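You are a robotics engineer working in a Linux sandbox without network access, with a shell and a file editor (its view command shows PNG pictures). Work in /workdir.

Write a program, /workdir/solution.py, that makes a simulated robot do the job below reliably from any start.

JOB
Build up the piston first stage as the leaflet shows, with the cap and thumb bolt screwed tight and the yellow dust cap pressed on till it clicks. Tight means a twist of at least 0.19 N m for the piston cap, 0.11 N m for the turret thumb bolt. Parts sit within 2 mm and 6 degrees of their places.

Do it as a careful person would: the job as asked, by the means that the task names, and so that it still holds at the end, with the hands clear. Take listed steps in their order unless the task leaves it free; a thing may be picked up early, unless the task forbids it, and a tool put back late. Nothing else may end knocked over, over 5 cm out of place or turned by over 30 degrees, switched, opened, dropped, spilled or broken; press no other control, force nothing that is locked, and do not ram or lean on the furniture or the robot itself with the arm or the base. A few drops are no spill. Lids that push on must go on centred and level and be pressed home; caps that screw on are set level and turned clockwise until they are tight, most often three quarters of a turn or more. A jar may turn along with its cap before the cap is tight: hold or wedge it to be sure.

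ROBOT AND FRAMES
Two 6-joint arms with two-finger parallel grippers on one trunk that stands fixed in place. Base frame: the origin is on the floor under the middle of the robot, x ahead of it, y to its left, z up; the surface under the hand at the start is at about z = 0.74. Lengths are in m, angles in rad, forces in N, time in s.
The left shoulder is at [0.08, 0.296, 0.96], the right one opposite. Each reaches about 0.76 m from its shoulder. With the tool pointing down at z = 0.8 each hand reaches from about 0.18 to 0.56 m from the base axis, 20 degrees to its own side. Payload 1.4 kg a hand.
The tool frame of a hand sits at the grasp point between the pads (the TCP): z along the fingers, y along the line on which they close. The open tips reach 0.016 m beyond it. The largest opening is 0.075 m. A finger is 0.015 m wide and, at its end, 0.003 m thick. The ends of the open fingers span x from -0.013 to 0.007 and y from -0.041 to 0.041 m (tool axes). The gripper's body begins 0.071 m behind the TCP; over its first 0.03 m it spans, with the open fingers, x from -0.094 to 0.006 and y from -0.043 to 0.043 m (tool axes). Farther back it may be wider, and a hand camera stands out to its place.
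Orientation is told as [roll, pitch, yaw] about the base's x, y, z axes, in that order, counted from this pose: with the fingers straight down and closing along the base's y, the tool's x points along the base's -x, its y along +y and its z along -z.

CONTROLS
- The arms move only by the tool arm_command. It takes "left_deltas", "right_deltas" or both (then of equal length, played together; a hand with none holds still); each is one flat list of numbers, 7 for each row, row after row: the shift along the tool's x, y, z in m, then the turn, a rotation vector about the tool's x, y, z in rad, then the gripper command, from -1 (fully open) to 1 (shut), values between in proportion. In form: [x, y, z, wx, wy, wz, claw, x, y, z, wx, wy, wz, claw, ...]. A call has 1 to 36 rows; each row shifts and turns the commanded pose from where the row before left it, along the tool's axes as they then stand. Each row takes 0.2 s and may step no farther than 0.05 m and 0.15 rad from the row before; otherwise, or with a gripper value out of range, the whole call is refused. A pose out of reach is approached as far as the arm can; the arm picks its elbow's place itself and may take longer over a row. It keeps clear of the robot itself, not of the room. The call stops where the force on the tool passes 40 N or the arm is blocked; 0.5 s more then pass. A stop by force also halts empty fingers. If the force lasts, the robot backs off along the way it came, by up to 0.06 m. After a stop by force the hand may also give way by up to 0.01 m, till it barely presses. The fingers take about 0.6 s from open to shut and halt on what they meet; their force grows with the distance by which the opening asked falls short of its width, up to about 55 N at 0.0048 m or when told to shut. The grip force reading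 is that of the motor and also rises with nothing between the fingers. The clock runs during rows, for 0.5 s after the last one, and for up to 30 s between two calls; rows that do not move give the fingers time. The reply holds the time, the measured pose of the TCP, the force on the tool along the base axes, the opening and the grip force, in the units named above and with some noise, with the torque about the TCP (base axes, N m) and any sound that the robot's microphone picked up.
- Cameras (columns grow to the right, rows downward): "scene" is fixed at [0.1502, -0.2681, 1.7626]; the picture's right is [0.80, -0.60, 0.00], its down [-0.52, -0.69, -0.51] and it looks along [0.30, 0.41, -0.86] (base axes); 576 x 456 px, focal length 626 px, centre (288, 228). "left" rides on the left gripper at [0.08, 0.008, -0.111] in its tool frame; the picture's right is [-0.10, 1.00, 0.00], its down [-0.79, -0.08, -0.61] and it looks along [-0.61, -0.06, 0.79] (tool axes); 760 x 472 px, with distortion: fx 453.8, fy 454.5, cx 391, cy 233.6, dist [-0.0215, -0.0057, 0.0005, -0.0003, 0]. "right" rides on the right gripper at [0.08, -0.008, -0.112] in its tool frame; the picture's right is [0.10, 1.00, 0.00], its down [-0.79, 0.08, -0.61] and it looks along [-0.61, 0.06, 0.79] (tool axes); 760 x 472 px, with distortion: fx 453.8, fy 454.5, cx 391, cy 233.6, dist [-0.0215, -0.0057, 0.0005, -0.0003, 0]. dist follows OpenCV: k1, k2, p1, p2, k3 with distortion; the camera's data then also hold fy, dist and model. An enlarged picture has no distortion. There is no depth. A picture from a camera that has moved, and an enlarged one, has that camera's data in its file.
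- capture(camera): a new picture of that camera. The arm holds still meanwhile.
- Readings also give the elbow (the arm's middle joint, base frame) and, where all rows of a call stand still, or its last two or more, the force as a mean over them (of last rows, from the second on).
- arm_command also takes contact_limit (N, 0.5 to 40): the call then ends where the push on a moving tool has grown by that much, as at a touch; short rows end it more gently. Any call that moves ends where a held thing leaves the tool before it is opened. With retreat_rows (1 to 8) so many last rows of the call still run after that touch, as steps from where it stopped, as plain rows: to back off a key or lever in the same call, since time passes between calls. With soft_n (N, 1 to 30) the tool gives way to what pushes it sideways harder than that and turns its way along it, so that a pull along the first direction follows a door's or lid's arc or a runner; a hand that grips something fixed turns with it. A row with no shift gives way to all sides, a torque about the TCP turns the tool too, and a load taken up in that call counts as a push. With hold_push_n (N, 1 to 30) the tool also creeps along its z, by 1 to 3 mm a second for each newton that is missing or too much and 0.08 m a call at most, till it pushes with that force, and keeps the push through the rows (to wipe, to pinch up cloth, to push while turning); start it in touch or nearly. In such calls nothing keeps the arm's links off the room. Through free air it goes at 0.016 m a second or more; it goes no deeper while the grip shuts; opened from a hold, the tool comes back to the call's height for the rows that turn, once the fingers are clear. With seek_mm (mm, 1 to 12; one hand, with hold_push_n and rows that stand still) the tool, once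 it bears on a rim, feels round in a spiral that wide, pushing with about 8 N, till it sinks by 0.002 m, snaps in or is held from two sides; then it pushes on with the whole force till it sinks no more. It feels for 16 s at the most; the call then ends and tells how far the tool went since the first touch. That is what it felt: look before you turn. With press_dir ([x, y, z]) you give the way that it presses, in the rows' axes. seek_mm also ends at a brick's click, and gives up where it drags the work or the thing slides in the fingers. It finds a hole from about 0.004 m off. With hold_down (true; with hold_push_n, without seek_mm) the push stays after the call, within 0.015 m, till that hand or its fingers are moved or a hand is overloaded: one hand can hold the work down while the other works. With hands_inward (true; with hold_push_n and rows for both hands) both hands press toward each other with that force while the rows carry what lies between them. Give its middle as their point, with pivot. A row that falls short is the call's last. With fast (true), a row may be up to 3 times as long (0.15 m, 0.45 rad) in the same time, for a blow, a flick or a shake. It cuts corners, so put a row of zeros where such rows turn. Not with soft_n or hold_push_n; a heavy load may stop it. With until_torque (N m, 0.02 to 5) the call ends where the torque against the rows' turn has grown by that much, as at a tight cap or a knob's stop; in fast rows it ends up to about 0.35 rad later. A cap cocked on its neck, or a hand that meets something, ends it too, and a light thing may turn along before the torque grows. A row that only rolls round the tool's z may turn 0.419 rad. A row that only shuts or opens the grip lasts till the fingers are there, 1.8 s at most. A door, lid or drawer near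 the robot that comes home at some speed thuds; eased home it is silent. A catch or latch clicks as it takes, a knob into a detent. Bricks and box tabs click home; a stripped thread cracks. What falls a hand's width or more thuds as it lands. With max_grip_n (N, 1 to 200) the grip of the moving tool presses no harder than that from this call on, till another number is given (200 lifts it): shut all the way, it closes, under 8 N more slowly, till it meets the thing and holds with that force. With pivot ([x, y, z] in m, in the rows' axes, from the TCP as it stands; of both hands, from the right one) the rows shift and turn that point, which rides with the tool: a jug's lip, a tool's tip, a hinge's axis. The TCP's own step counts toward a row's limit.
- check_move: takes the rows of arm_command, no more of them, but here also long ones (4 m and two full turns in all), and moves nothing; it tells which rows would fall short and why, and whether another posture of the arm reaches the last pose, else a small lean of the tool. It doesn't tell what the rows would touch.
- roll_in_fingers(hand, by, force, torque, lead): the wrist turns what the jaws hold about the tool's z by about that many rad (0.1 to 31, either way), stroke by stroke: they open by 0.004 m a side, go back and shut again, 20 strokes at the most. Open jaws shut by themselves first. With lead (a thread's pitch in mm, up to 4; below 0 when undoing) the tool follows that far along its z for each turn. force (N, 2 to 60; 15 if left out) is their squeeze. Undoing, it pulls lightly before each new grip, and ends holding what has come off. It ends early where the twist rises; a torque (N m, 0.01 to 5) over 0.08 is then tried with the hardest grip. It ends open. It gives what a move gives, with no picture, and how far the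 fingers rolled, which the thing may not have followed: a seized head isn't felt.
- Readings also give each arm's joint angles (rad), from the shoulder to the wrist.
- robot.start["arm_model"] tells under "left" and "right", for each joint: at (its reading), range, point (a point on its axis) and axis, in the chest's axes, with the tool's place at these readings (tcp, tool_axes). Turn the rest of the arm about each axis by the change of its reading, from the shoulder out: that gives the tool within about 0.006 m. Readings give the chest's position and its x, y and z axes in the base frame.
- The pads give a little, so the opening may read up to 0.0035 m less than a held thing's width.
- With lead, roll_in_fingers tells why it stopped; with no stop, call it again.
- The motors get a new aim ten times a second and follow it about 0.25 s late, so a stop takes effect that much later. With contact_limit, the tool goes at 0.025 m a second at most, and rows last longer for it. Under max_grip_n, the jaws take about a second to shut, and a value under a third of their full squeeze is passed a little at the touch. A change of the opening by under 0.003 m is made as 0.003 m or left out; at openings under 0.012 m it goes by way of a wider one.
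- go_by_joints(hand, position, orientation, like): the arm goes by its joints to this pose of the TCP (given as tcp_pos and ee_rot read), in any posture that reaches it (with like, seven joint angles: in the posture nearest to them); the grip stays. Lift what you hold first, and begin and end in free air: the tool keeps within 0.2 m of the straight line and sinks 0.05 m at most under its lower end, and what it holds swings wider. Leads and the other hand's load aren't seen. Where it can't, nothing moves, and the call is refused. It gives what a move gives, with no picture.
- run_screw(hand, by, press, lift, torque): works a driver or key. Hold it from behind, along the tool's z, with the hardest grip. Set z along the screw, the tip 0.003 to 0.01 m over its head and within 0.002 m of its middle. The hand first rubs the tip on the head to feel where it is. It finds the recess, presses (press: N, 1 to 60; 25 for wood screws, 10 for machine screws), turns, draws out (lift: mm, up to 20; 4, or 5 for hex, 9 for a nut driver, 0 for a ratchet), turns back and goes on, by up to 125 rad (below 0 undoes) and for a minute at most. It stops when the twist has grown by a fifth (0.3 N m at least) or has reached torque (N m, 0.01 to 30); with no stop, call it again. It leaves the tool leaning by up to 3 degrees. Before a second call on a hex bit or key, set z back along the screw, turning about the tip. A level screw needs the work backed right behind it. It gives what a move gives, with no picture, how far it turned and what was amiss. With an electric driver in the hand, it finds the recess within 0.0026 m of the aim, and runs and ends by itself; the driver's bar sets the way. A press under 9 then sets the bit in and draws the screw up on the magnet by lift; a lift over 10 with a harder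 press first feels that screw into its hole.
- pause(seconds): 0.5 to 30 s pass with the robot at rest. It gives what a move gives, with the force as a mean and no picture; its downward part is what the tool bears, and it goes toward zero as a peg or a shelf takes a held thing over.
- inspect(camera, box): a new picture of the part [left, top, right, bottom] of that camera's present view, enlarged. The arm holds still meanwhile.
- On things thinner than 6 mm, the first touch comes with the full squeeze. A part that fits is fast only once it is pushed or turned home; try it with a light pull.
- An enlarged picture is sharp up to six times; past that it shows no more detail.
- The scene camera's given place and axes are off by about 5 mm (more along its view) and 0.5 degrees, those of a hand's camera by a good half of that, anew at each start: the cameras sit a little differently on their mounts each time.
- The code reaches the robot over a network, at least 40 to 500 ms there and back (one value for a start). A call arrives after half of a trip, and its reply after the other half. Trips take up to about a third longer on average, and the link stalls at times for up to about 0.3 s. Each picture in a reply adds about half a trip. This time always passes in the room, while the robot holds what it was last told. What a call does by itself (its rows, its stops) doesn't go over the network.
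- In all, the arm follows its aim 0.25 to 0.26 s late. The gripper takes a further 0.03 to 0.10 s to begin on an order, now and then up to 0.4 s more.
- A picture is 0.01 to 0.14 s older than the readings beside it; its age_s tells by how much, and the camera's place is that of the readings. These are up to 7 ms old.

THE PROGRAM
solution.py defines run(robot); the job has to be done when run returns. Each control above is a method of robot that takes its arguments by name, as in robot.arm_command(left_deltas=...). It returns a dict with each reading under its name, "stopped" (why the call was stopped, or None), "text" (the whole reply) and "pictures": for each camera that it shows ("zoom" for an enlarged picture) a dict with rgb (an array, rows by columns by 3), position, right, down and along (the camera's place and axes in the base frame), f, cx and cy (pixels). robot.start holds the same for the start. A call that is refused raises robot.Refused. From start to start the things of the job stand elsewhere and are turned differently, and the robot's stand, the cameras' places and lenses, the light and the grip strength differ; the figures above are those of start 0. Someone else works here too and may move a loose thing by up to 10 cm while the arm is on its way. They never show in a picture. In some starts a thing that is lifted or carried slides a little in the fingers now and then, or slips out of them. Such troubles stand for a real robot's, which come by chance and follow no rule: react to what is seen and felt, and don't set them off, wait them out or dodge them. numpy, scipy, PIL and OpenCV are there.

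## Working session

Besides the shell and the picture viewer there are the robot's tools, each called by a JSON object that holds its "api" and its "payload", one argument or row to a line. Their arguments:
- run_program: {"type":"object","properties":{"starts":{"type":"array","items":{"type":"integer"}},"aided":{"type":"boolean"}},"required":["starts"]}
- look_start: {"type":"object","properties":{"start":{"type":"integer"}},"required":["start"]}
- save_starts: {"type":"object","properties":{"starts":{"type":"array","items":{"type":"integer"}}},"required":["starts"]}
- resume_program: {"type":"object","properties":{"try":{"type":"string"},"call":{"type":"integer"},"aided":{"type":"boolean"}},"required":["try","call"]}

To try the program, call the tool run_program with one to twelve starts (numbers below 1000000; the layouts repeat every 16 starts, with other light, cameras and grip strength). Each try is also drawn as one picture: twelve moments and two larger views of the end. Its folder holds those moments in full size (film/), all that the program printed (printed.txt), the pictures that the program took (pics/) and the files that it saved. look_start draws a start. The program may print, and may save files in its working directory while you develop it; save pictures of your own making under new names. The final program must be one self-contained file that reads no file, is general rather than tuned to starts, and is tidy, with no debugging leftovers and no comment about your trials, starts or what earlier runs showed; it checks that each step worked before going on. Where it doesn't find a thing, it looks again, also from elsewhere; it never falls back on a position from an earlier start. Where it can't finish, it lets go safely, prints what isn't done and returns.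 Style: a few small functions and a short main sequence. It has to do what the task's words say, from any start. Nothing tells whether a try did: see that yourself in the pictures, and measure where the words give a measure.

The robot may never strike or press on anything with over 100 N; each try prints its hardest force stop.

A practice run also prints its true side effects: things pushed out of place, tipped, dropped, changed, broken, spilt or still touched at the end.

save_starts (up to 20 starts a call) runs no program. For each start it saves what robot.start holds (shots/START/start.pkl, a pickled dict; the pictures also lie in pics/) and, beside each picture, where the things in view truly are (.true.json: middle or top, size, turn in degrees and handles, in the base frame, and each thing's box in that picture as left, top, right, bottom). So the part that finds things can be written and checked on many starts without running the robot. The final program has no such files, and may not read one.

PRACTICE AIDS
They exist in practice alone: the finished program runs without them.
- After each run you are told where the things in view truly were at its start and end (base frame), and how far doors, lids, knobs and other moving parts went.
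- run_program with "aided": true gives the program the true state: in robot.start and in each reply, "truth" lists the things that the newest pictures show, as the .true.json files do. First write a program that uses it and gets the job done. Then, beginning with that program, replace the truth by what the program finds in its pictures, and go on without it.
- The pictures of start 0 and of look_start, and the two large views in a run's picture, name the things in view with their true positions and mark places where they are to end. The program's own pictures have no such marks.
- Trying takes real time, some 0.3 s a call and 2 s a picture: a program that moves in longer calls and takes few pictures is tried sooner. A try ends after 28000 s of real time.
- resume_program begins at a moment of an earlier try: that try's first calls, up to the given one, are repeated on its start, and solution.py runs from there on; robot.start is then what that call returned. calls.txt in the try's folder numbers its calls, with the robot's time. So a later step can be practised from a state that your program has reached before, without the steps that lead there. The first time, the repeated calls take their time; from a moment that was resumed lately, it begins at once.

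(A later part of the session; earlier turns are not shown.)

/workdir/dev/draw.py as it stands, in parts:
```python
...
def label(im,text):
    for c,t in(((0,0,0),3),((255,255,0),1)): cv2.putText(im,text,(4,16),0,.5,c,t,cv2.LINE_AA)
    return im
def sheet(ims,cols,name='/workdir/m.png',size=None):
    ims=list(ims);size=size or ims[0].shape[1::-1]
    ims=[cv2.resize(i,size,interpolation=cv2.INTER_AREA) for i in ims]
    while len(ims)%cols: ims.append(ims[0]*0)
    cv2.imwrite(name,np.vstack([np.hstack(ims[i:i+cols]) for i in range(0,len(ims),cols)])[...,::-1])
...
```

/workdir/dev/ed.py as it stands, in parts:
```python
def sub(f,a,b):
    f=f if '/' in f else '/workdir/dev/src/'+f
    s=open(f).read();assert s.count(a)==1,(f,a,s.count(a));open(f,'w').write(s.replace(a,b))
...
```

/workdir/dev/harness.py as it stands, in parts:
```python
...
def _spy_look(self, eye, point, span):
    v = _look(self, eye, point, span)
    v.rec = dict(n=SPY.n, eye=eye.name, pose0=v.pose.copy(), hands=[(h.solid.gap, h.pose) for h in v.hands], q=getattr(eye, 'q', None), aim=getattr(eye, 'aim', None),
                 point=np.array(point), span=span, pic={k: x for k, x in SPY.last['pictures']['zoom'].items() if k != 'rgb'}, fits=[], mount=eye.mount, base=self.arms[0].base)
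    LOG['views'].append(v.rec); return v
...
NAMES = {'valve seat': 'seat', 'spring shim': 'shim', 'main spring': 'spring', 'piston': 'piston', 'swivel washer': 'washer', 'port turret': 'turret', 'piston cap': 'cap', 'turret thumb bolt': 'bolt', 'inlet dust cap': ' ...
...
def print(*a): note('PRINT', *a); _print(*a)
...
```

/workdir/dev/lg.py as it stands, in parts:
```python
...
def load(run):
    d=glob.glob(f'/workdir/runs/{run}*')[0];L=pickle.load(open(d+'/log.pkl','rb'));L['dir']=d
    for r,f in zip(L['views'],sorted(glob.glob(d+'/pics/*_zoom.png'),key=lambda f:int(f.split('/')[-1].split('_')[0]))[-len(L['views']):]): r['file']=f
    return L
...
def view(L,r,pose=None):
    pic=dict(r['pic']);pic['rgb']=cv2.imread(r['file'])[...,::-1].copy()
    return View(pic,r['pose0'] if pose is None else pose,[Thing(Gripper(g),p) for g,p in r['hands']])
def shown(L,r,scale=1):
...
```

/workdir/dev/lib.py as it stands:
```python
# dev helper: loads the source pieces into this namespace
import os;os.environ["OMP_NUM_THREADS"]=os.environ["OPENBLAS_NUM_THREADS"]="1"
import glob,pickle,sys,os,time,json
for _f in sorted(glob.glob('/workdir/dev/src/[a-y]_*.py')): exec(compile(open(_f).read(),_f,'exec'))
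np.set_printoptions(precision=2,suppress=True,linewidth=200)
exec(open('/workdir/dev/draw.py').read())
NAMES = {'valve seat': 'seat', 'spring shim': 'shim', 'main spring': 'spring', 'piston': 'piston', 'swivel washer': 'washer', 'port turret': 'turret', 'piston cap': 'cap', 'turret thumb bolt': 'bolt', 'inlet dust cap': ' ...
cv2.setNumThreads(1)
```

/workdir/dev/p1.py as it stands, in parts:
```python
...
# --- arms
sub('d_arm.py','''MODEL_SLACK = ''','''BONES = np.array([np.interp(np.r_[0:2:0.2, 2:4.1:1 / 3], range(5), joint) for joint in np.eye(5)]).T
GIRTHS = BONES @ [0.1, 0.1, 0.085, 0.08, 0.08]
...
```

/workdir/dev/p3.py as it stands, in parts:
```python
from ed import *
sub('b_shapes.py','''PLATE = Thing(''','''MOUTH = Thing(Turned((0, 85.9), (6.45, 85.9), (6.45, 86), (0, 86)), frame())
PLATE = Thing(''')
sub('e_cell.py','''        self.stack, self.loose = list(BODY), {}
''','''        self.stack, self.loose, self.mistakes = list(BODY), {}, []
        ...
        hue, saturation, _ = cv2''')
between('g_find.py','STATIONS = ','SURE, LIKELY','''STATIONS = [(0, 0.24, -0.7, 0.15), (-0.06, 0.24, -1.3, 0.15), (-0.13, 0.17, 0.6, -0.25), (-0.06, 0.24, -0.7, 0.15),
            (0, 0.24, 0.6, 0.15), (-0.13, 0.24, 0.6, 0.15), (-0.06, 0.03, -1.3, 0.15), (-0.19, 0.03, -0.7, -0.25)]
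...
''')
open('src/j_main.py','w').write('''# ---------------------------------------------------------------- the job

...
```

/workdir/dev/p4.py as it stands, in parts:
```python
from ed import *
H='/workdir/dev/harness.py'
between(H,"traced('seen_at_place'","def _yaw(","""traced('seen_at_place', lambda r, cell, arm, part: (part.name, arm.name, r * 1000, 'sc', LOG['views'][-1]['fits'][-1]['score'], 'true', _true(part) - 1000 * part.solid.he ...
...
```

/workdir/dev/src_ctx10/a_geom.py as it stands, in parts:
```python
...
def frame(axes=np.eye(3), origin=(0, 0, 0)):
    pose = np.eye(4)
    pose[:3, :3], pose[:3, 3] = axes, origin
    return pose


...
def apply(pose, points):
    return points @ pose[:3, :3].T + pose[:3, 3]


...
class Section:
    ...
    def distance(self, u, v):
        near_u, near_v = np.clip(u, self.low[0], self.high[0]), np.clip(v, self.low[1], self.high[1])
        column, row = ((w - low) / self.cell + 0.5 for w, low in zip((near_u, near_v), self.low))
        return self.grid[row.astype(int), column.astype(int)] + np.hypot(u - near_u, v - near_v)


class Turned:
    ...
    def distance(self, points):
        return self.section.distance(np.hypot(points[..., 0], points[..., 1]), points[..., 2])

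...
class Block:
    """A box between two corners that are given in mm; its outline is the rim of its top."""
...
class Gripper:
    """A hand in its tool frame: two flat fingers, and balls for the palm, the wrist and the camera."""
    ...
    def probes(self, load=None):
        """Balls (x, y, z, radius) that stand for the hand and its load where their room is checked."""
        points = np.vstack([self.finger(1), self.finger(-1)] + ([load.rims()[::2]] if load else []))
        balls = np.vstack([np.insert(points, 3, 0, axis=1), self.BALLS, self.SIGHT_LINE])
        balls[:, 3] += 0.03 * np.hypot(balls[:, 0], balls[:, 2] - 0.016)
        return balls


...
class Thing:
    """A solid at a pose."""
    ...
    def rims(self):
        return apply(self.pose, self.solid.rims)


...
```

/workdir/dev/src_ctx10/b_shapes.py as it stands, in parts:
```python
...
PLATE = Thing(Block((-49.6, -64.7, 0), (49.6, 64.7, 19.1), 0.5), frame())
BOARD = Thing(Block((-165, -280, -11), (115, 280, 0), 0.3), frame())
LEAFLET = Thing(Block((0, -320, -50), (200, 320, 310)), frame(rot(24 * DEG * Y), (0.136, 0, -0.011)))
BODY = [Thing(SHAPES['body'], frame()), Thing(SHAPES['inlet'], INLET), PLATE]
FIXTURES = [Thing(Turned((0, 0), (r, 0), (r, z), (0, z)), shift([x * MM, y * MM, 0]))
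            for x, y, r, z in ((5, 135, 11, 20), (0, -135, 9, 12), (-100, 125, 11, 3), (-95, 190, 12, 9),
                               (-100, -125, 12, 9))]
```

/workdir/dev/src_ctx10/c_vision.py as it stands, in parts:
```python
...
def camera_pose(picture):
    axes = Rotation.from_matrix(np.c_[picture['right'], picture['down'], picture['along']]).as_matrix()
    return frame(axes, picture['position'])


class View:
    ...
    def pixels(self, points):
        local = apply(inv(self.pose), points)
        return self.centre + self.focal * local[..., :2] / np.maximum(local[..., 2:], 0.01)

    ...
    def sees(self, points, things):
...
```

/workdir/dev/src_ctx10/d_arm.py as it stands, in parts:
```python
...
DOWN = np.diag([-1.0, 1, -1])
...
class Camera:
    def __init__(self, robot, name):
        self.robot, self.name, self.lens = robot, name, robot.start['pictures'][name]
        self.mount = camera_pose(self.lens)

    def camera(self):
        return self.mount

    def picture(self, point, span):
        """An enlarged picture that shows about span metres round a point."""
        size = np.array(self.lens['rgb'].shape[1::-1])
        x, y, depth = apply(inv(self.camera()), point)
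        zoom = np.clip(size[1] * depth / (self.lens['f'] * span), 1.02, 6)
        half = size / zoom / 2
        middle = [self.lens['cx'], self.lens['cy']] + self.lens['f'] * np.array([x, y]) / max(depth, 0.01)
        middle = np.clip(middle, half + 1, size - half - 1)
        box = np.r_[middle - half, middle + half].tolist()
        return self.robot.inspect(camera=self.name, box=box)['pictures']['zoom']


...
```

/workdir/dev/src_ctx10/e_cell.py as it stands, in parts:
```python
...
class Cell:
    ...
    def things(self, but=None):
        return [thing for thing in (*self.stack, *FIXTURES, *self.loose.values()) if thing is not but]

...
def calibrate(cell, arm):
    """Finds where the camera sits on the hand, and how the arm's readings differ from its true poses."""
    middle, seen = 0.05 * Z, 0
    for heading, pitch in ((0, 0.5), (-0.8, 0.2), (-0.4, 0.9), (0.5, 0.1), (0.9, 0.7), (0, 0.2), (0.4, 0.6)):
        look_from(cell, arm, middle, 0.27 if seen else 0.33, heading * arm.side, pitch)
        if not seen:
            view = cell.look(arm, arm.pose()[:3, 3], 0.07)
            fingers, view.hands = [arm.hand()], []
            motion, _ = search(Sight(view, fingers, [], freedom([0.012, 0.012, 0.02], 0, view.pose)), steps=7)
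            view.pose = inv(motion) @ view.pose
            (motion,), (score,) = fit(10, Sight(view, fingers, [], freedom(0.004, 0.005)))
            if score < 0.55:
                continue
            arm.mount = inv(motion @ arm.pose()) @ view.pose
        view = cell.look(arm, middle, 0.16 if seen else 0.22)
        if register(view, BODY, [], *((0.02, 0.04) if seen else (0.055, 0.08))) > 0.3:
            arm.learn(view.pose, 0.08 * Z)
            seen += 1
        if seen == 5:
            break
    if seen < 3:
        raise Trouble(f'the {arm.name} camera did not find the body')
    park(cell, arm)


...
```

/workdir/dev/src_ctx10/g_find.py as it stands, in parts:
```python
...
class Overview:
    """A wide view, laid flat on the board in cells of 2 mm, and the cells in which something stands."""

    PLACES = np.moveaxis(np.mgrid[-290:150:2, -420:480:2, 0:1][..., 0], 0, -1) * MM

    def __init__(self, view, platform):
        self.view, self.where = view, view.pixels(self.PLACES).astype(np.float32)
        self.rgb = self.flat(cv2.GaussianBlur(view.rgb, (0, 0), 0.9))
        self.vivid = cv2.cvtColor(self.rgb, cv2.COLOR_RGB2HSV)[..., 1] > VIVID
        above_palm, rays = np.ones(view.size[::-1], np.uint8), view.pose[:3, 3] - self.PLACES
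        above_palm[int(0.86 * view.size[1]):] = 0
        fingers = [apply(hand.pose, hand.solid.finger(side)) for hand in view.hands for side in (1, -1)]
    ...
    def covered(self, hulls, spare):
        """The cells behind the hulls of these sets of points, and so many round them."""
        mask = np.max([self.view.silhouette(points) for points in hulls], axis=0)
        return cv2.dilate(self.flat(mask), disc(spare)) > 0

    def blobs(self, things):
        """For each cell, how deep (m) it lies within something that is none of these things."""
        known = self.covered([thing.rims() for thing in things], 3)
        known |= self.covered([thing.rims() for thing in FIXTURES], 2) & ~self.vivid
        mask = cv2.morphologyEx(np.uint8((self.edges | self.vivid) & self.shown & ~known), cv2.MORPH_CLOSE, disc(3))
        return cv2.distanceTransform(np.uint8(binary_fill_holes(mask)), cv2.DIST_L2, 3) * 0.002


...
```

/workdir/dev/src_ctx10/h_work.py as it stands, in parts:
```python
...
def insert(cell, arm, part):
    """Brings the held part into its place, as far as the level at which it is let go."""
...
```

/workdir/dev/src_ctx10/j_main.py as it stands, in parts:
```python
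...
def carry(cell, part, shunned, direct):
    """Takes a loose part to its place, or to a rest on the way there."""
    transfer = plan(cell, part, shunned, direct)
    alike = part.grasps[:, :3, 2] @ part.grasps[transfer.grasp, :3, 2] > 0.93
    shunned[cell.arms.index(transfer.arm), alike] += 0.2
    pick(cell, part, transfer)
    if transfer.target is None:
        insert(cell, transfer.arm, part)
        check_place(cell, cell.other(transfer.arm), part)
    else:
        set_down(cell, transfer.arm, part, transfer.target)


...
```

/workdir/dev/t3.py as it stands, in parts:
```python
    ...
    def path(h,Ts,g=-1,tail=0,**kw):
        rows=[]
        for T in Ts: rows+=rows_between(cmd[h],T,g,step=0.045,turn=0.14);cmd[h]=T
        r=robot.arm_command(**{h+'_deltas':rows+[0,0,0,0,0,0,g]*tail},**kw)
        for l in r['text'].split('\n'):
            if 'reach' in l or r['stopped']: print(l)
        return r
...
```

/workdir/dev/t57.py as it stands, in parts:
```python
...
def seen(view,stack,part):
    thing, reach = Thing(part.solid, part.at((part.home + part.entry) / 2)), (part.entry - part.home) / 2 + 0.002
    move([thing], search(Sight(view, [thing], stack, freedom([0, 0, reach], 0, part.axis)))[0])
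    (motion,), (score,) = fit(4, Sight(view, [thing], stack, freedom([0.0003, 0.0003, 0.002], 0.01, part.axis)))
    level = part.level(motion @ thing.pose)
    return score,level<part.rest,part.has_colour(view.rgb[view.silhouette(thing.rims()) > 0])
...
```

View /workdir/m.png

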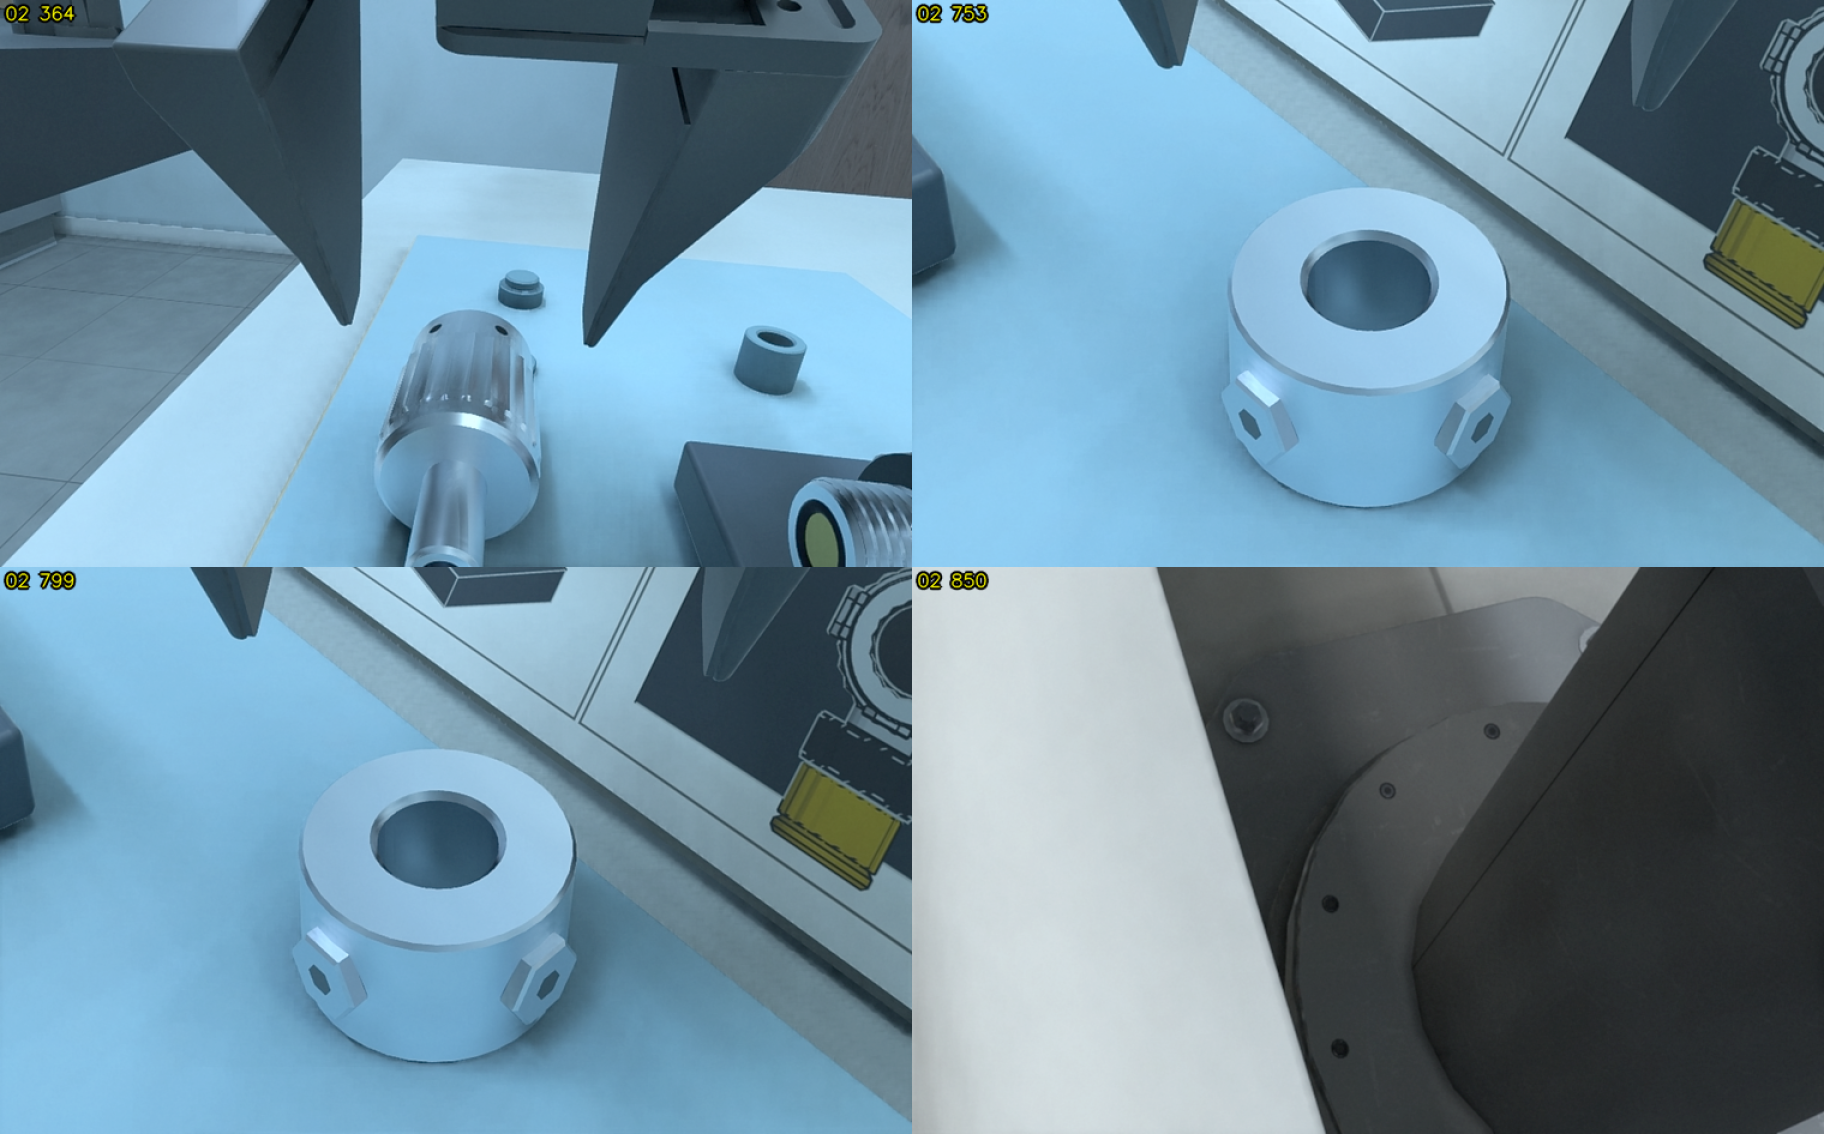

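```bash
cd /workdir; cat > dev/t67.py <<'E'
from lg import *
rows=[]
for d in sorted(glob.glob('/workdir/runs/02[0-3]_*')):
    L=load(d.split('/')[-1]+'') if False else None
    L=pickle.load(open(d+'/log.pkl','rb'))
    for r,f in zip(L['views'],sorted(glob.glob(d+'/pics/*_zoom.png'),key=lambda f:int(f.split('/')[-1].split('_')[0]))[-len(L['views']):]): r['file']=f
    out=[]
    for eye in ('left','right'):
        rs=[r for r in L['views'][:16] if r['eye']==eye and r['span']>0.1 and r['fits']][:3]
        cs=[]
        for r in rs:
            v=view(L,r,r['fits'][-1]['cam'])
            g=np.mgrid[-0.12:0.11:0.005,-0.2:0.2:0.005,0:1].reshape(3,-1).T
            g=g[v.sees(g,BODY)];p=v.pixels(g).astype(int)
            cs.append(np.median(v.rgb[p[:,1],p[:,0]],axis=0))
        c=np.mean(cs,0);out.append(c)
        rows.append(c)
    print(d[-8:],*['%s r/g %.2f b/g %.2f'%(c.astype(int),c[0]/c[1],c[2]/c[1]) for c in out])
rows=np.array(rows);print(np.percentile(rows[:,[0,2]]/rows[:,1:2],[0,10,50,90,100],axis=0))
E
python3 dev/t67.py 2>&1 | tail -55
```

```text
_start48 [138 170 185] r/g 0.82 b/g 1.09 [143 176 192] r/g 0.81 b/g 1.09
_start49 [137 160 171] r/g 0.86 b/g 1.07 [134 156 170] r/g 0.86 b/g 1.09
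_start50 [146 176 187] r/g 0.83 b/g 1.06 [139 171 187] r/g 0.81 b/g 1.09
_start51 [144 178 198] r/g 0.81 b/g 1.11 [149 183 204] r/g 0.82 b/g 1.11
_start52 [147 179 200] r/g 0.82 b/g 1.12 [136 166 189] r/g 0.82 b/g 1.14
_start53 [147 182 211] r/g 0.81 b/g 1.16 [126 155 178] r/g 0.81 b/g 1.14
_start54 [160 181 192] r/g 0.88 b/g 1.06 [164 182 196] r/g 0.90 b/g 1.08
_start55 [167 190 199] r/g 0.88 b/g 1.05 [151 168 176] r/g 0.90 b/g 1.05
_start56 [173 219 250] r/g 0.79 b/g 1.14 [145 178 198] r/g 0.81 b/g 1.11
_start58 [143 176 201] r/g 0.81 b/g 1.14 [135 167 189] r/g 0.81 b/g 1.13
_start60 [147 179 190] r/g 0.82 b/g 1.06 [170 199 208] r/g 0.86 b/g 1.05
_start62 [127 157 180] r/g 0.81 b/g 1.14 [150 187 213] r/g 0.80 b/g 1.14
_start64 [148 178 195] r/g 0.83 b/g 1.09 [141 186 213] r/g 0.76 b/g 1.15
_start65 [152 186 205] r/g 0.82 b/g 1.10 [131 168 189] r/g 0.78 b/g 1.12
_start66 [146 175 190] r/g 0.83 b/g 1.09 [160 197 218] r/g 0.81 b/g 1.11
_start67 [143 173 189] r/g 0.83 b/g 1.09 [135 162 179] r/g 0.83 b/g 1.10
_start68 [182 220 250] r/g 0.82 b/g 1.14 [149 184 213] r/g 0.81 b/g 1.16
_start69 [154 187 204] r/g 0.82 b/g 1.09 [143 168 178] r/g 0.86 b/g 1.06
_start70 [150 178 195] r/g 0.84 b/g 1.10 [156 193 208] r/g 0.81 b/g 1.08
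_start72 [144 171 182] r/g 0.84 b/g 1.07 [149 173 185] r/g 0.86 b/g 1.07
_start74 [150 170 176] r/g 0.88 b/g 1.04 [134 165 180] r/g 0.81 b/g 1.09
_start76 [158 189 207] r/g 0.84 b/g 1.09 [158 190 205] r/g 0.83 b/g 1.08
_start77 [186 235 254] r/g 0.79 b/g 1.08 [145 184 203] r/g 0.79 b/g 1.10
_start78 [154 184 202] r/g 0.83 b/g 1.09 [109 139 161] r/g 0.79 b/g 1.16
_start80 [140 175 192] r/g 0.80 b/g 1.10 [151 188 214] r/g 0.80 b/g 1.13
_start81 [166 205 227] r/g 0.81 b/g 1.11 [145 178 195] r/g 0.82 b/g 1.10
_start82 [141 168 179] r/g 0.84 b/g 1.07 [145 179 197] r/g 0.81 b/g 1.10
_start83 [162 192 214] r/g 0.84 b/g 1.12 [129 162 187] r/g 0.80 b/g 1.15
_start84 [176 211 236] r/g 0.83 b/g 1.12 [134 172 214] r/g 0.78 b/g 1.24
_start85 [143 175 196] r/g 0.81 b/g 1.12 [143 171 189] r/g 0.84 b/g 1.10
_start87 [137 163 180] r/g 0.84 b/g 1.10 [152 184 202] r/g 0.83 b/g 1.10
_start89 [146 181 200] r/g 0.81 b/g 1.10 [155 178 188] r/g 0.87 b/g 1.06
_start91 [170 193 199] r/g 0.88 b/g 1.03 [156 188 200] r/g 0.83 b/g 1.07
_start93 [158 187 198] r/g 0.84 b/g 1.06 [161 193 204] r/g 0.83 b/g 1.06
_start94 [141 172 190] r/g 0.82 b/g 1.11 [137 166 180] r/g 0.83 b/g 1.09
_start95 [167 194 200] r/g 0.86 b/g 1.03 [167 194 203] r/g 0.86 b/g 1.05
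start100 [149 185 217] r/g 0.81 b/g 1.17 [136 172 197] r/g 0.79 b/g 1.15
start101 [144 181 212] r/g 0.79 b/g 1.17 [141 176 197] r/g 0.80 b/g 1.12
start102 [153 193 211] r/g 0.79 b/g 1.09 [120 194 240] r/g 0.62 b/g 1.24
start104 [158 186 201] r/g 0.85 b/g 1.08 [159 189 202] r/g 0.84 b/g 1.07
start105 [156 195 218] r/g 0.80 b/g 1.11 [143 178 197] r/g 0.80 b/g 1.11
start106 [149 183 206] r/g 0.81 b/g 1.12 [145 184 212] r/g 0.79 b/g 1.15
start108 [150 183 199] r/g 0.82 b/g 1.09 [135 169 187] r/g 0.80 b/g 1.11
start110 [147 175 191] r/g 0.84 b/g 1.09 [145 173 183] r/g 0.84 b/g 1.06
_start96 [165 189 200] r/g 0.87 b/g 1.06 [159 194 212] r/g 0.82 b/g 1.09
_start97 [135 169 185] r/g 0.80 b/g 1.10 [160 194 210] r/g 0.83 b/g 1.08
_start98 [146 168 178] r/g 0.87 b/g 1.06 [149 175 189] r/g 0.85 b/g 1.08
_start99 [142 169 184] r/g 0.84 b/g 1.09 [137 169 187] r/g 0.81 b/g 1.10
[[0.62 1.03]
 [0.79 1.06]
 [0.82 1.1 ]
 [0.86 1.15]
 [0.9  1.24]]
```

```bash
cd /workdir; cat > dev/t68.py <<'E'
from lg import *
import re
for d in sorted(glob.glob('/workdir/runs/02[0-4]_*')):
    L=pickle.load(open(d+'/log.pkl','rb'))
    for c in L['calls']:
        t=c['reply']['text']
        if 'out of reach' in t:
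            h='left' if 'left_deltas' in c['kw'] else 'right';o='right' if h=='left' else 'left'
            r=c['reply'];x=[l for l in t.split('\n') if 'out of reach' in l][0]
            print(d[-12:],c['n'],h,len(c['kw'].get(h+'_deltas',[]))//7,x[:170],'\n     tcp',r[h+'_tcp_pos'],'q',np.array(r[h+'_joint angles']),'other',r[o+'_tcp_pos'])
E
python3 dev/t68.py 2>&1 | tail -70
```

```text
/020_start50 597 left 22 left hand out of reach, approached as far as the arm can: row 20 (row 20: the arm would meet the other arm; short by 0.019 m and 0.0 rad) 
     tcp [0.2214, -0.0562, 0.9789] q [1.35 0.21 0.   1.68 0.94 2.31 1.26] other [0.4287, -0.0285, 0.9108]
/020_start52 477 left 22 left hand out of reach, approached as far as the arm can: row 21 (row 21: the arm would meet the other arm; short by 0.013 m and 0.0 rad) 
     tcp [0.2382, -0.0586, 0.9426] q [1.32 0.32 0.   1.68 0.91 2.32 1.31] other [0.4328, -0.0277, 0.8996]
/020_start56 369 left 25 left hand out of reach, approached as far as the arm can: row 17 (row 17: the arm would meet the other arm; short by 0.038 m and 0.07 rad) 
     tcp [0.2623, 0.0155, 1.0625] q [1.14 0.22 0.   1.28 1.48 2.2  1.29] other [0.435, -0.0701, 0.8984]
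/020_start60 404 right 26 right hand out of reach, approached as far as the arm can: row 9 (row 9: the arm would meet the robot's body; short by 0.008 m and 0.122 rad) 
     tcp [0.2528, -0.2737, 0.9105] q [-0.17 -0.5   0.    2.52  0.75  1.13 -0.34] other [0.2701, 0.402, 1.0289]
023_start102 270 right 19 right hand out of reach, approached as far as the arm can: row 18 (row 18: the arm would meet the robot's body; short by 0.006 m and 0.017 rad) 
     tcp [0.2668, 0.1986, 0.812] q [ 1.28  1.12  0.    0.8   1.14  1.63 -1.76] other [0.2668, 0.4, 1.0334]
023_start102 273 right 2 right hand out of reach, approached as far as the arm can: row 1 (row 1: the arm would meet the robot's body; short by 0.015 m and 0.052 rad) 
     tcp [0.2665, 0.1986, 0.8121] q [ 1.28  1.12  0.    0.8   1.14  1.63 -1.76] other [0.2667, 0.4, 1.0332]
023_start102 276 right 2 right hand out of reach, approached as far as the arm can: row 1 (row 1: the arm would meet the robot's body; short by 0.017 m and 0.07 rad) 
     tcp [0.2668, 0.1986, 0.8122] q [ 1.28  1.12  0.    0.8   1.14  1.63 -1.76] other [0.2666, 0.4, 1.033]
023_start102 279 right 2 right hand out of reach, approached as far as the arm can: row 1 (row 1: the arm would meet the robot's body; short by 0.016 m and 0.07 rad) 
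     tcp [0.2664, 0.1986, 0.812] q [ 1.28  1.12  0.    0.8   1.14  1.63 -1.76] other [0.2666, 0.4, 1.0329]
023_start102 857 right 8 right hand out of reach, approached as far as the arm can: row 7 (row 7: the arm would meet the robot's body; short by 0.016 m and 0.07 rad) 
     tcp [0.1997, -0.0806, 0.8224] q [ 0.88  0.36  0.    2.08  0.76  1.35 -0.11] other [0.2658, 0.3998, 1.0296]
023_start102 860 right 2 right hand out of reach, approached as far as the arm can: row 1 (row 1: the arm would meet the robot's body; short by 0.024 m and 0.105 rad) 
     tcp [0.1986, -0.0802, 0.8213] q [ 0.88  0.36  0.    2.09  0.75  1.34 -0.1 ] other [0.2659, 0.3998, 1.0297]
023_start102 863 right 2 right hand out of reach, approached as far as the arm can: row 1 (row 1: the arm would meet the robot's body; short by 0.023 m and 0.087 rad) 
     tcp [0.1975, -0.0792, 0.8212] q [ 0.88  0.36  0.    2.09  0.74  1.34 -0.09] other [0.2659, 0.3998, 1.0297]
023_start102 866 right 2 right hand out of reach, approached as far as the arm can: row 1 (row 1: the arm would meet the robot's body; short by 0.025 m and 0.087 rad) 
     tcp [0.1974, -0.0789, 0.8213] q [ 0.88  0.36  0.    2.09  0.74  1.33 -0.09] other [0.266, 0.3998, 1.0298]
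023_start102 869 right 2 right hand out of reach, approached as far as the arm can: row 1 (row 1: the arm would meet the robot's body; short by 0.024 m and 0.087 rad) 
     tcp [0.1969, -0.0793, 0.8212] q [ 0.88  0.36  0.    2.09  0.74  1.33 -0.08] other [0.2661, 0.3999, 1.0298]
023_start102 872 right 2 right hand out of reach, approached as far as the arm can: row 1 (row 1: the arm would meet the robot's body; short by 0.024 m and 0.087 rad) 
     tcp [0.1969, -0.079, 0.8211] q [ 0.88  0.36  0.    2.09  0.74  1.33 -0.08] other [0.2661, 0.3999, 1.0298]
023_start102 875 right 2 right hand out of reach, approached as far as the arm can: row 1 (row 1: the arm would meet the robot's body; short by 0.024 m and 0.087 rad) 
     tcp [0.1971, -0.0791, 0.8211] q [ 0.88  0.36  0.    2.09  0.74  1.33 -0.08] other [0.2663, 0.3999, 1.0296]
023_start102 878 right 2 right hand out of reach, approached as far as the arm can: row 1 (row 1: the arm would meet the robot's body; short by 0.024 m and 0.087 rad) 
     tcp [0.197, -0.0788, 0.8212] q [ 0.88  0.36  0.    2.09  0.74  1.33 -0.07] other [0.2663, 0.3999, 1.0296]
023_start102 881 right 2 right hand out of reach, approached as far as the arm can: row 1 (row 1: the arm would meet the robot's body; short by 0.024 m and 0.07 rad) 
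     tcp [0.1972, -0.0788, 0.8213] q [ 0.88  0.36  0.    2.09  0.74  1.33 -0.07] other [0.2664, 0.3999, 1.0296]
023_start102 886 left 20 left hand out of reach, approached as far as the arm can: row 20 (row 20: the arm would meet the robot's body; short by 0.01 m and 0.017 rad) 
     tcp [0.197, -0.0982, 0.8149] q [1.06 0.76 0.   1.49 1.03 1.36 1.93] other [0.2676, -0.3999, 1.0324]
023_start105 246 left 6 left hand out of reach, approached as far as the arm can: row 5 (row 5: the arm would meet the other arm; short by 0.003 m and 0.0 rad) 
     tcp [0.5306, 0.0685, 0.9108] q [ 0.78  1.07  0.    0.95  1.13  2.58 -1.58] other [0.5112, -0.1391, 0.9088]
```

```bash
cd /workdir; cat > dev/t69.py <<'E'
from lg import *
trunk=Thing(Block((-400,-450,0),(170,450,874)),frame())
pr=Gripper(0.05).probes()
ok=[]
for d in sorted(glob.glob('/workdir/runs/02[0-4]_*')):
    L=pickle.load(open(d+'/log.pkl','rb'))
    for c in L['calls']:
        r=c['reply'];t=r['text']
        for h in ('left','right'):
            if h+'_deltas' in c['kw']:
                P=frame(Rotation.from_euler('xyz',r[h+'_ee_rot']).as_matrix()@DOWN,r[h+'_tcp_pos'])
                pts=apply(P,pr[:,:3]);g=trunk.distance(pts)-pr[:,3]
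                spine=trunk.distance(apply(P,np.array([[0,0,0],[-.022,0,-.083],[-.044,0,-.166],[.08,0,-.111]])))
                if "robot's body" in t: print(d[-12:],c['n'],h,'room %.0f'%(1000*g.min()),pr[g.argmin()]*1000,'spine',spine*1000,'x axis',P[:3,0],'z',P[:3,2])
                else: ok.append((g.min(),d[-12:],c['n'],pr[g.argmin()]*1000,spine*1000))
ok.sort(key=lambda x:x[0]);seen={}
for o in ok:
    k=(o[1],o[2]//15)
    if k in seen: continue
    seen[k]=1;print('ok %.0f'%(1000*o[0]),*o[1:])
    if len(seen)>22: break
E
python3 dev/t69.py 2>&1 | tail -70
```

```text
/020_start60 404 right room 64 [ 60.     0.   -83.    13.47] spine [ 90.49 135.58 204.55  91.84] x axis [-0.87 -0.15 -0.48] z [ 0.4   0.37 -0.84]
023_start102 270 right room -8 [-94.    42.59 -44.     3.35] spine [ 96.8   70.9  107.56 175.75] x axis [ 0.99 -0.11  0.07] z [ 0.08  0.06 -0.99]
023_start102 273 right room -8 [-94.    42.59 -44.     3.35] spine [ 96.5   70.64 107.54 175.49] x axis [ 0.99 -0.11  0.07] z [ 0.08  0.06 -0.99]
023_start102 276 right room -8 [-94.    42.59 -44.     3.35] spine [ 96.8   70.95 107.74 175.78] x axis [ 0.99 -0.11  0.07] z [ 0.08  0.06 -0.99]
023_start102 279 right room -8 [-94.    42.59 -44.     3.35] spine [ 96.4   70.52 107.41 175.37] x axis [ 0.99 -0.11  0.07] z [ 0.08  0.06 -0.99]
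023_start102 857 right room -3 [ 11.    39.75 -35.     1.57] spine [ 29.7   65.7  140.05  60.13] x axis [-0.55 -0.83  0.04] z [-0.21  0.09 -0.97]
023_start102 860 right room -3 [ 11.    39.75 -35.     1.57] spine [ 28.6   64.67 138.99  58.68] x axis [-0.56 -0.83  0.04] z [-0.21  0.1  -0.97]
023_start102 863 right room -4 [ 11.    39.75 -35.     1.57] spine [ 27.5   63.81 138.44  58.26] x axis [-0.57 -0.82  0.04] z [-0.22  0.1  -0.97]
023_start102 866 right room -4 [ 11.    39.75 -35.     1.57] spine [ 27.4   63.88 138.57  58.46] x axis [-0.57 -0.82  0.04] z [-0.22  0.1  -0.97]
023_start102 869 right room -5 [ 11.    39.75 -35.     1.57] spine [ 26.9   63.5  138.27  58.54] x axis [-0.57 -0.82  0.04] z [-0.22  0.1  -0.97]
023_start102 872 right room -5 [ 11.    39.75 -35.     1.57] spine [ 26.9   63.5  138.25  58.41] x axis [-0.58 -0.82  0.04] z [-0.22  0.1  -0.97]
023_start102 875 right room -4 [ 11.    39.75 -35.     1.57] spine [ 27.1   63.75 138.45  58.39] x axis [-0.58 -0.81  0.04] z [-0.22  0.1  -0.97]
023_start102 878 right room -5 [ 11.    39.75 -35.     1.57] spine [ 27.    63.67 138.45  58.48] x axis [-0.58 -0.81  0.04] z [-0.22  0.1  -0.97]
023_start102 881 right room -4 [ 11.    39.75 -35.     1.57] spine [ 27.2   63.99 138.74  58.73] x axis [-0.58 -0.81  0.04] z [-0.22  0.1  -0.97]
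023_start102 886 left room -3 [ 12.2   42.65 -44.2    1.84] spine [ 27.    63.79 134.79  60.35] x axis [-0.62 -0.77  0.15] z [-0.25  0.01 -0.97]
ok -21 /020_start58 173 [ 60.     0.   -83.    13.47] [ 33.3   65.96 116.12  22.77]
ok -14 /020_start58 139 [ 60.     0.   -83.    13.47] [ 31.8   63.3  117.28  30.21]
ok -13 /020_start58 153 [ 60.     0.   -83.    13.47] [ 33.5   64.95 118.98  30.76]
ok -11 /020_start58 185 [ 60.     0.   -83.    13.47] [ 24.    65.81 113.38  29.62]
ok -9 /021_start74 98 [ 13.4   45.55 -53.4    2.12] [ 27.2   53.93 111.94  70.86]
ok -8 023_start102 272 [-94.    42.59 -44.     3.35] [ 96.8   70.95 107.74 175.78]
ok -7 /021_start66 636 [  91.      0.   -125.     22.03] [165.3   97.62  50.19  31.82]
ok -7 /020_start51 210 [  91.      0.   -125.     22.03] [147.9  132.61 139.47  30.28]
ok -7 /020_start49 266 [ 60.     0.   -83.    13.47] [ 52.1   71.05 129.27  33.48]
ok -7 /021_start74 105 [ 14.    47.   -58.     2.26] [31.4  57.86 90.78 30.47]
ok -7 /021_start66 166 [  91.      0.   -125.     22.03] [120.3   78.62  79.52  27.34]
ok -6 /020_start51 208 [  91.      0.   -125.     22.03] [149.1  133.5  154.3   30.47]
ok -5 /020_start49 126 [ 60.     0.   -83.    13.47] [ 49.6   75.26 120.22  23.9 ]
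ok -5 /020_start50 235 [-68.   -22.   -85.    31.65] [116.8   72.3   77.15 149.75]
ok -5 /021_start66 618 [ -44.      0.   -180.     48.03] [168.    99.43  46.08  35.03]
ok -5 023_start102 874 [ 11.    39.75 -35.     1.57] [ 27.    63.67 138.47  58.61]
ok -5 023_start102 865 [ 11.    39.75 -35.     1.57] [ 27.3   63.68 138.3   58.38]
ok -4 /020_start50 242 [-68.   -22.   -85.    31.65] [119.1   75.61  56.97 150.33]
ok -4 /021_start68 686 [  91.      0.   -125.     22.03] [168.1   99.65  47.55  35.05]
ok -3 023_start102 289 [  91.      0.   -125.     22.03] [106.3  126.89 158.02  24.45]
ok -3 /020_start49 119 [ 60.     0.   -83.    13.47] [ 49.9   75.28 127.22  35.83]
ok -3 023_start106 85 [ 60.     0.   -83.    13.47] [ 31.2   76.72 129.97  39.37]
ok -2 023_start104 491 [  91.      0.   -125.     22.03] [150.4  133.07 146.54  35.03]
```

```bash
cd /workdir; cat dev/ed.py dev/build.sh; cat dev/t42.py | head -60
```

```text
def sub(f,a,b):
    f=f if '/' in f else '/workdir/dev/src/'+f
    s=open(f).read();assert s.count(a)==1,(f,a,s.count(a));open(f,'w').write(s.replace(a,b))
def between(f,a,b,new):
    f=f if '/' in f else '/workdir/dev/src/'+f
    s=open(f).read();i=s.index(a);j=s.index(b,i) if b else len(s);open(f,'w').write(s[:i]+new+s[j:])
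#!/bin/bash
# build.sh [experiment.py]: sources + harness (+ experiment); build.sh final: sources only
cd /workdir
if [ "$1" = final ]; then cat dev/src/[a-y]_*.py > solution.py; else cat dev/src/[a-y]_*.py dev/harness.py $1 > solution.py; fi
python3 -m py_compile solution.py && wc -l solution.py; rm -rf __pycache__
exec(open('t38.py').read().split('for p in PARTS')[0].replace("print('skipped'","('skipped'"))
ims=[];Ls={}
for d in D:
    if (not d['ok'] and d['score']>.22) or (d['ok'] and d['score']<.3):
        L=Ls.get(d['s']) or load(f'020_start{d["s"]}');Ls[d['s']]=L
        v=view(L,[r for r in L['views'] if r['n']==d['n']][0])
        ims.append(crop(v,[Thing(PART[d['part']].solid,d['pose'])],W=225,H=200,text='%d:%d %s %s %.2f'%(d['s'],d['n'],d['part'],'T' if d['ok'] else 'F',d['score'])))
sheet(ims,8)
```

```bash
cd /workdir; cat > dev/t70.py <<'E'
from lg import *
done=set()
for d in sorted(glob.glob('/workdir/runs/02[0-3]_*')):
    s=int(d.split('start')[1])
    if s%16 in done: continue
    done.add(s%16)
    L=pickle.load(open(d+'/log.pkl','rb'));B=L['B'];seen={}
    for c in L['calls'][:150]:
        for t in c['reply'].get('truth') or []:
            if t['name'] not in NAMES: seen[(t['name'],tuple(np.round(np.array(t['centre'])*20)))]=t
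    print(s%16,np.round(B[:2],3),[(t['name'][:14],np.round((np.array(t['centre'])-B)*1000).astype(int).tolist()) for t in seen.values() if 'board' not in t['name']])
E
python3 dev/t70.py 2>&1 | sort -n | cut -c1-420
```

```text
0 [0.53 0.07] [('red hose', [122, -543, -7]), ('blue hose', [122, -425, -7]), ('first stage le', [236, -51, 122]), ('blue hose plug', [227, -393, -4]), ('blue hose plug', [227, -457, -4])]
1 [ 0.38 -0.08] [('first stage le', [252, -17, 122]), ('blue hose', [123, -425, -7]), ('blue hose plug', [228, -393, -4]), ('red hose', [122, -543, -7]), ('blue hose plug', [228, -457, -4])]
2 [ 0.43 -0.03] [('first stage le', [243, 51, 122]), ('blue hose', [122, -425, -7]), ('red hose', [122, -543, -7]), ('blue hose plug', [227, -393, -4]), ('blue hose plug', [227, -457, -4])]
3 [0.53 0.02] [('first stage le', [257, -38, 122]), ('blue hose', [122, -425, -7]), ('blue hose plug', [227, -393, -4]), ('blue hose plug', [227, -457, -4]), ('red hose', [122, -543, -7])]
4 [ 0.43 -0.03] [('first stage le', [262, -77, 122]), ('blue hose', [122, -425, -7]), ('red hose', [122, -543, -7]), ('blue hose plug', [228, -393, -4]), ('blue hose plug', [228, -457, -4])]
5 [0.43 0.07] [('blue hose', [122, -425, -7]), ('red hose', [122, -543, -7]), ('first stage le', [258, 75, 122]), ('green hose', [122, -661, -7]), ('blue hose plug', [227, -393, -4]), ('blue hose plug', [227, -457, -4])]
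6 [ 0.48 -0.03] [('first stage le', [230, 0, 122]), ('blue hose', [122, -425, -7]), ('blue hose plug', [227, -393, -4]), ('blue hose plug', [227, -457, -4])]
7 [ 0.43 -0.08] [('first stage le', [265, 45, 122]), ('blue hose', [122, -425, -7]), ('blue hose plug', [227, -393, -4]), ('blue hose plug', [227, -457, -4]), ('red hose', [122, -543, -7])]
8 [ 0.43 -0.08] [('first stage le', [251, 10, 122]), ('blue hose', [123, -425, -7]), ('blue hose plug', [228, -393, -4]), ('blue hose plug', [228, -457, -4]), ('red hose', [122, -543, -7])]
9 [0.53 0.07] [('red hose', [122, -543, -7]), ('first stage le', [248, 109, 122]), ('blue hose', [122, -425, -7]), ('blue hose plug', [227, -393, -4]), ('blue hose plug', [227, -457, -4]), ('red hose plug', [227, -511, -4])]
10 [ 0.38 -0.08] [('first stage le', [248, -56, 122]), ('blue hose', [122, -425, -7]), ('red hose', [122, -543, -7]), ('blue hose plug', [227, -393, -4]), ('blue hose plug', [227, -457, -4])]
11 [ 0.53 -0.03] [('first stage le', [268, 26, 122]), ('blue hose', [122, -425, -7]), ('blue hose plug', [227, -393, -4]), ('red hose', [122, -543, -7]), ('red hose plug', [227, -511, -4])]
12 [ 0.38 -0.08] [('first stage le', [259, -54, 122]), ('blue hose', [122, -425, -7]), ('blue hose plug', [227, -393, -4]), ('red hose', [122, -543, -7]), ('blue hose plug', [227, -457, -4])]
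13 [0.43 0.02] [('blue hose', [122, -425, -7]), ('red hose', [122, -543, -7]), ('first stage le', [275, 36, 122]), ('blue hose plug', [227, -457, -4]), ('red hose plug', [227, -511, -4]), ('blue hose plug', [227, -393, -4]), ('red hose plug', [227, -575, -4]), ('green hose', [122, -661, -7])]
14 [ 0.38 -0.08] [('first stage le', [249, 3, 122]), ('blue hose', [122, -425, -7]), ('blue hose plug', [227, -393, -4]), ('red hose', [122, -543, -7]), ('blue hose plug', [227, -457, -4])]
15 [ 0.48 -0.03] [('blue hose', [122, -425, -7]), ('first stage le', [264, 5, 122]), ('blue hose plug', [228, -393, -4]), ('red hose', [122, -543, -7]), ('blue hose plug', [228, -457, -4]), ('red hose plug', [228, -511, -4])]
```

```bash
cd /workdir
cat > /tmp/ed1.py <<'E'
import sys;sys.path.insert(0,'/workdir/dev')
from ed import *
sub('d_arm.py',"""        self.mount = camera_pose(self.lens)

    def camera(self):
        return self.mount
""","""        self.mount, self.gains = camera_pose(self.lens), np.ones(3)

    def camera(self):
        return self.mount

    def balance(self, view, share):
        \"\"\"Takes that share of the colour cast out of later pictures, by the board's colour in a view.\"\"\"
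        spots = np.mgrid[-0.12:0.11:0.01, -0.2:0.2:0.01, 0:1].reshape(3, -1).T
        columns, rows = view.pixels(spots[view.sees(spots, BODY)]).astype(int).T
        colour = np.median(view.rgb[rows, columns], axis=0)
        self.gains *= (BOARD_COLOUR * colour[1] / colour) ** share
""")
sub('d_arm.py',"""        return self.robot.inspect(camera=self.name, box=box)['pictures']['zoom']
""","""        picture = self.robot.inspect(camera=self.name, box=box)['pictures']['zoom']
        return {**picture, 'rgb': cv2.transform(picture['rgb'], np.diag(self.gains))}
""")
sub('b_shapes.py',"""LEAFLET =""","""BOARD_COLOUR = np.array([0.82, 1, 1.1])
LEAFLET =""")
sub('e_cell.py',"""            seen += 1
""","""            seen += 1
            arm.balance(view, 1 / seen)
""")
sub('j_main.py',"""    shunned[cell.arms.index(transfer.arm), alike] += 0.2
""","""    costs = shunned[cell.arms.index(transfer.arm)]
    costs[alike] = 2 * costs[alike] + 0.2
""")
sub('g_find.py',"np.mgrid[-290:150:2,","np.mgrid[-260:150:2,")
sub('g_find.py',"""        known = self.covered([thing.rims() for thing in things], 3)
        known |= self.covered([thing.rims() for thing in FIXTURES], 2) & ~self.vivid
""","""        known = self.covered([thing.rims() for thing in things if thing is not PLATE], 3)
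        known |= self.covered([thing.rims() for thing in FIXTURES], 2) & ~self.vivid
        known |= self.covered([PLATE.rims()], 3) & ~self.vivid & ~self.covered([PLATE.rims()[1::2] * [0.85, 0.9, 1]], 0)
""")
sub('/workdir/dev/harness.py',"fits=[], mount=eye.mount,","fits=[], gains=eye.gains.copy(), mount=eye.mount,")
sub('/workdir/dev/lg.py',"""cv2.imread(r['file'])[...,::-1].copy()
""","""cv2.transform(cv2.imread(r['file'])[...,::-1].copy(),np.diag(r.get('gains',np.ones(3))))
""")
E
python3 /tmp/ed1.py
cat > dev/t71.py <<'E'
# plate blobs in recorded station views
from lg import *
class C: pass
ims=[];n=0;tot=0
for d in sorted(glob.glob('/workdir/runs/02[1-3]_*')):
    L=load(d.split('/')[-1]) if False else pickle.load(open(d+'/log.pkl','rb'))
    for r,f in zip(L['views'],sorted(glob.glob(d+'/pics/*_zoom.png'),key=lambda f:int(f.split('/')[-1].split('_')[0]))[-len(L['views']):]): r['file']=f
    for eye in ('left','right'):
        cam=C();cam.gains=np.ones(3)
        for k,r in enumerate([r for r in L['views'][:16] if r['eye']==eye and r['span']>0.1 and r['fits']][:5]):
            r['gains']=cam.gains.copy();Camera.balance(cam,view(L,r,r['fits'][-1]['cam']),1/(k+1))
        for r in L['views']:
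            if r['eye']==eye: r['gains']=cam.gains
    for r in L['views']:
        if not r.get('station'): continue
        v=view(L,r);o=Overview(v,Thing(Block((-400,-450,0),(170,450,874)),r['base']))
        dep=o.blobs([*BODY,*things(r['stack'][3:]),*things(r['known'])])
        on=o.covered([PLATE.rims()],0);tot+=1
        m=(dep*on).max()
        if m>=0.0065:
            p=o.PLACES[np.unravel_index((dep*on).argmax(),dep.shape)];n+=1
            im=v.rgb.copy();u=v.pixels(p).astype(int);cv2.circle(im,tuple(u.tolist()),30,(255,0,0),1)
            im=np.pad(im,((110,110),(110,110),(0,0)))[u[1]:u[1]+220,u[0]:u[0]+220]
            ims.append(label(np.ascontiguousarray(im[::-1,::-1]),'%s %d %.0f'%(d.split('start')[1],r['n'],m*1000)))
print(n,tot)
sheet(ims[::1+len(ims)//41],8)
E
python3 dev/t71.py
```

```text
169 1044
```

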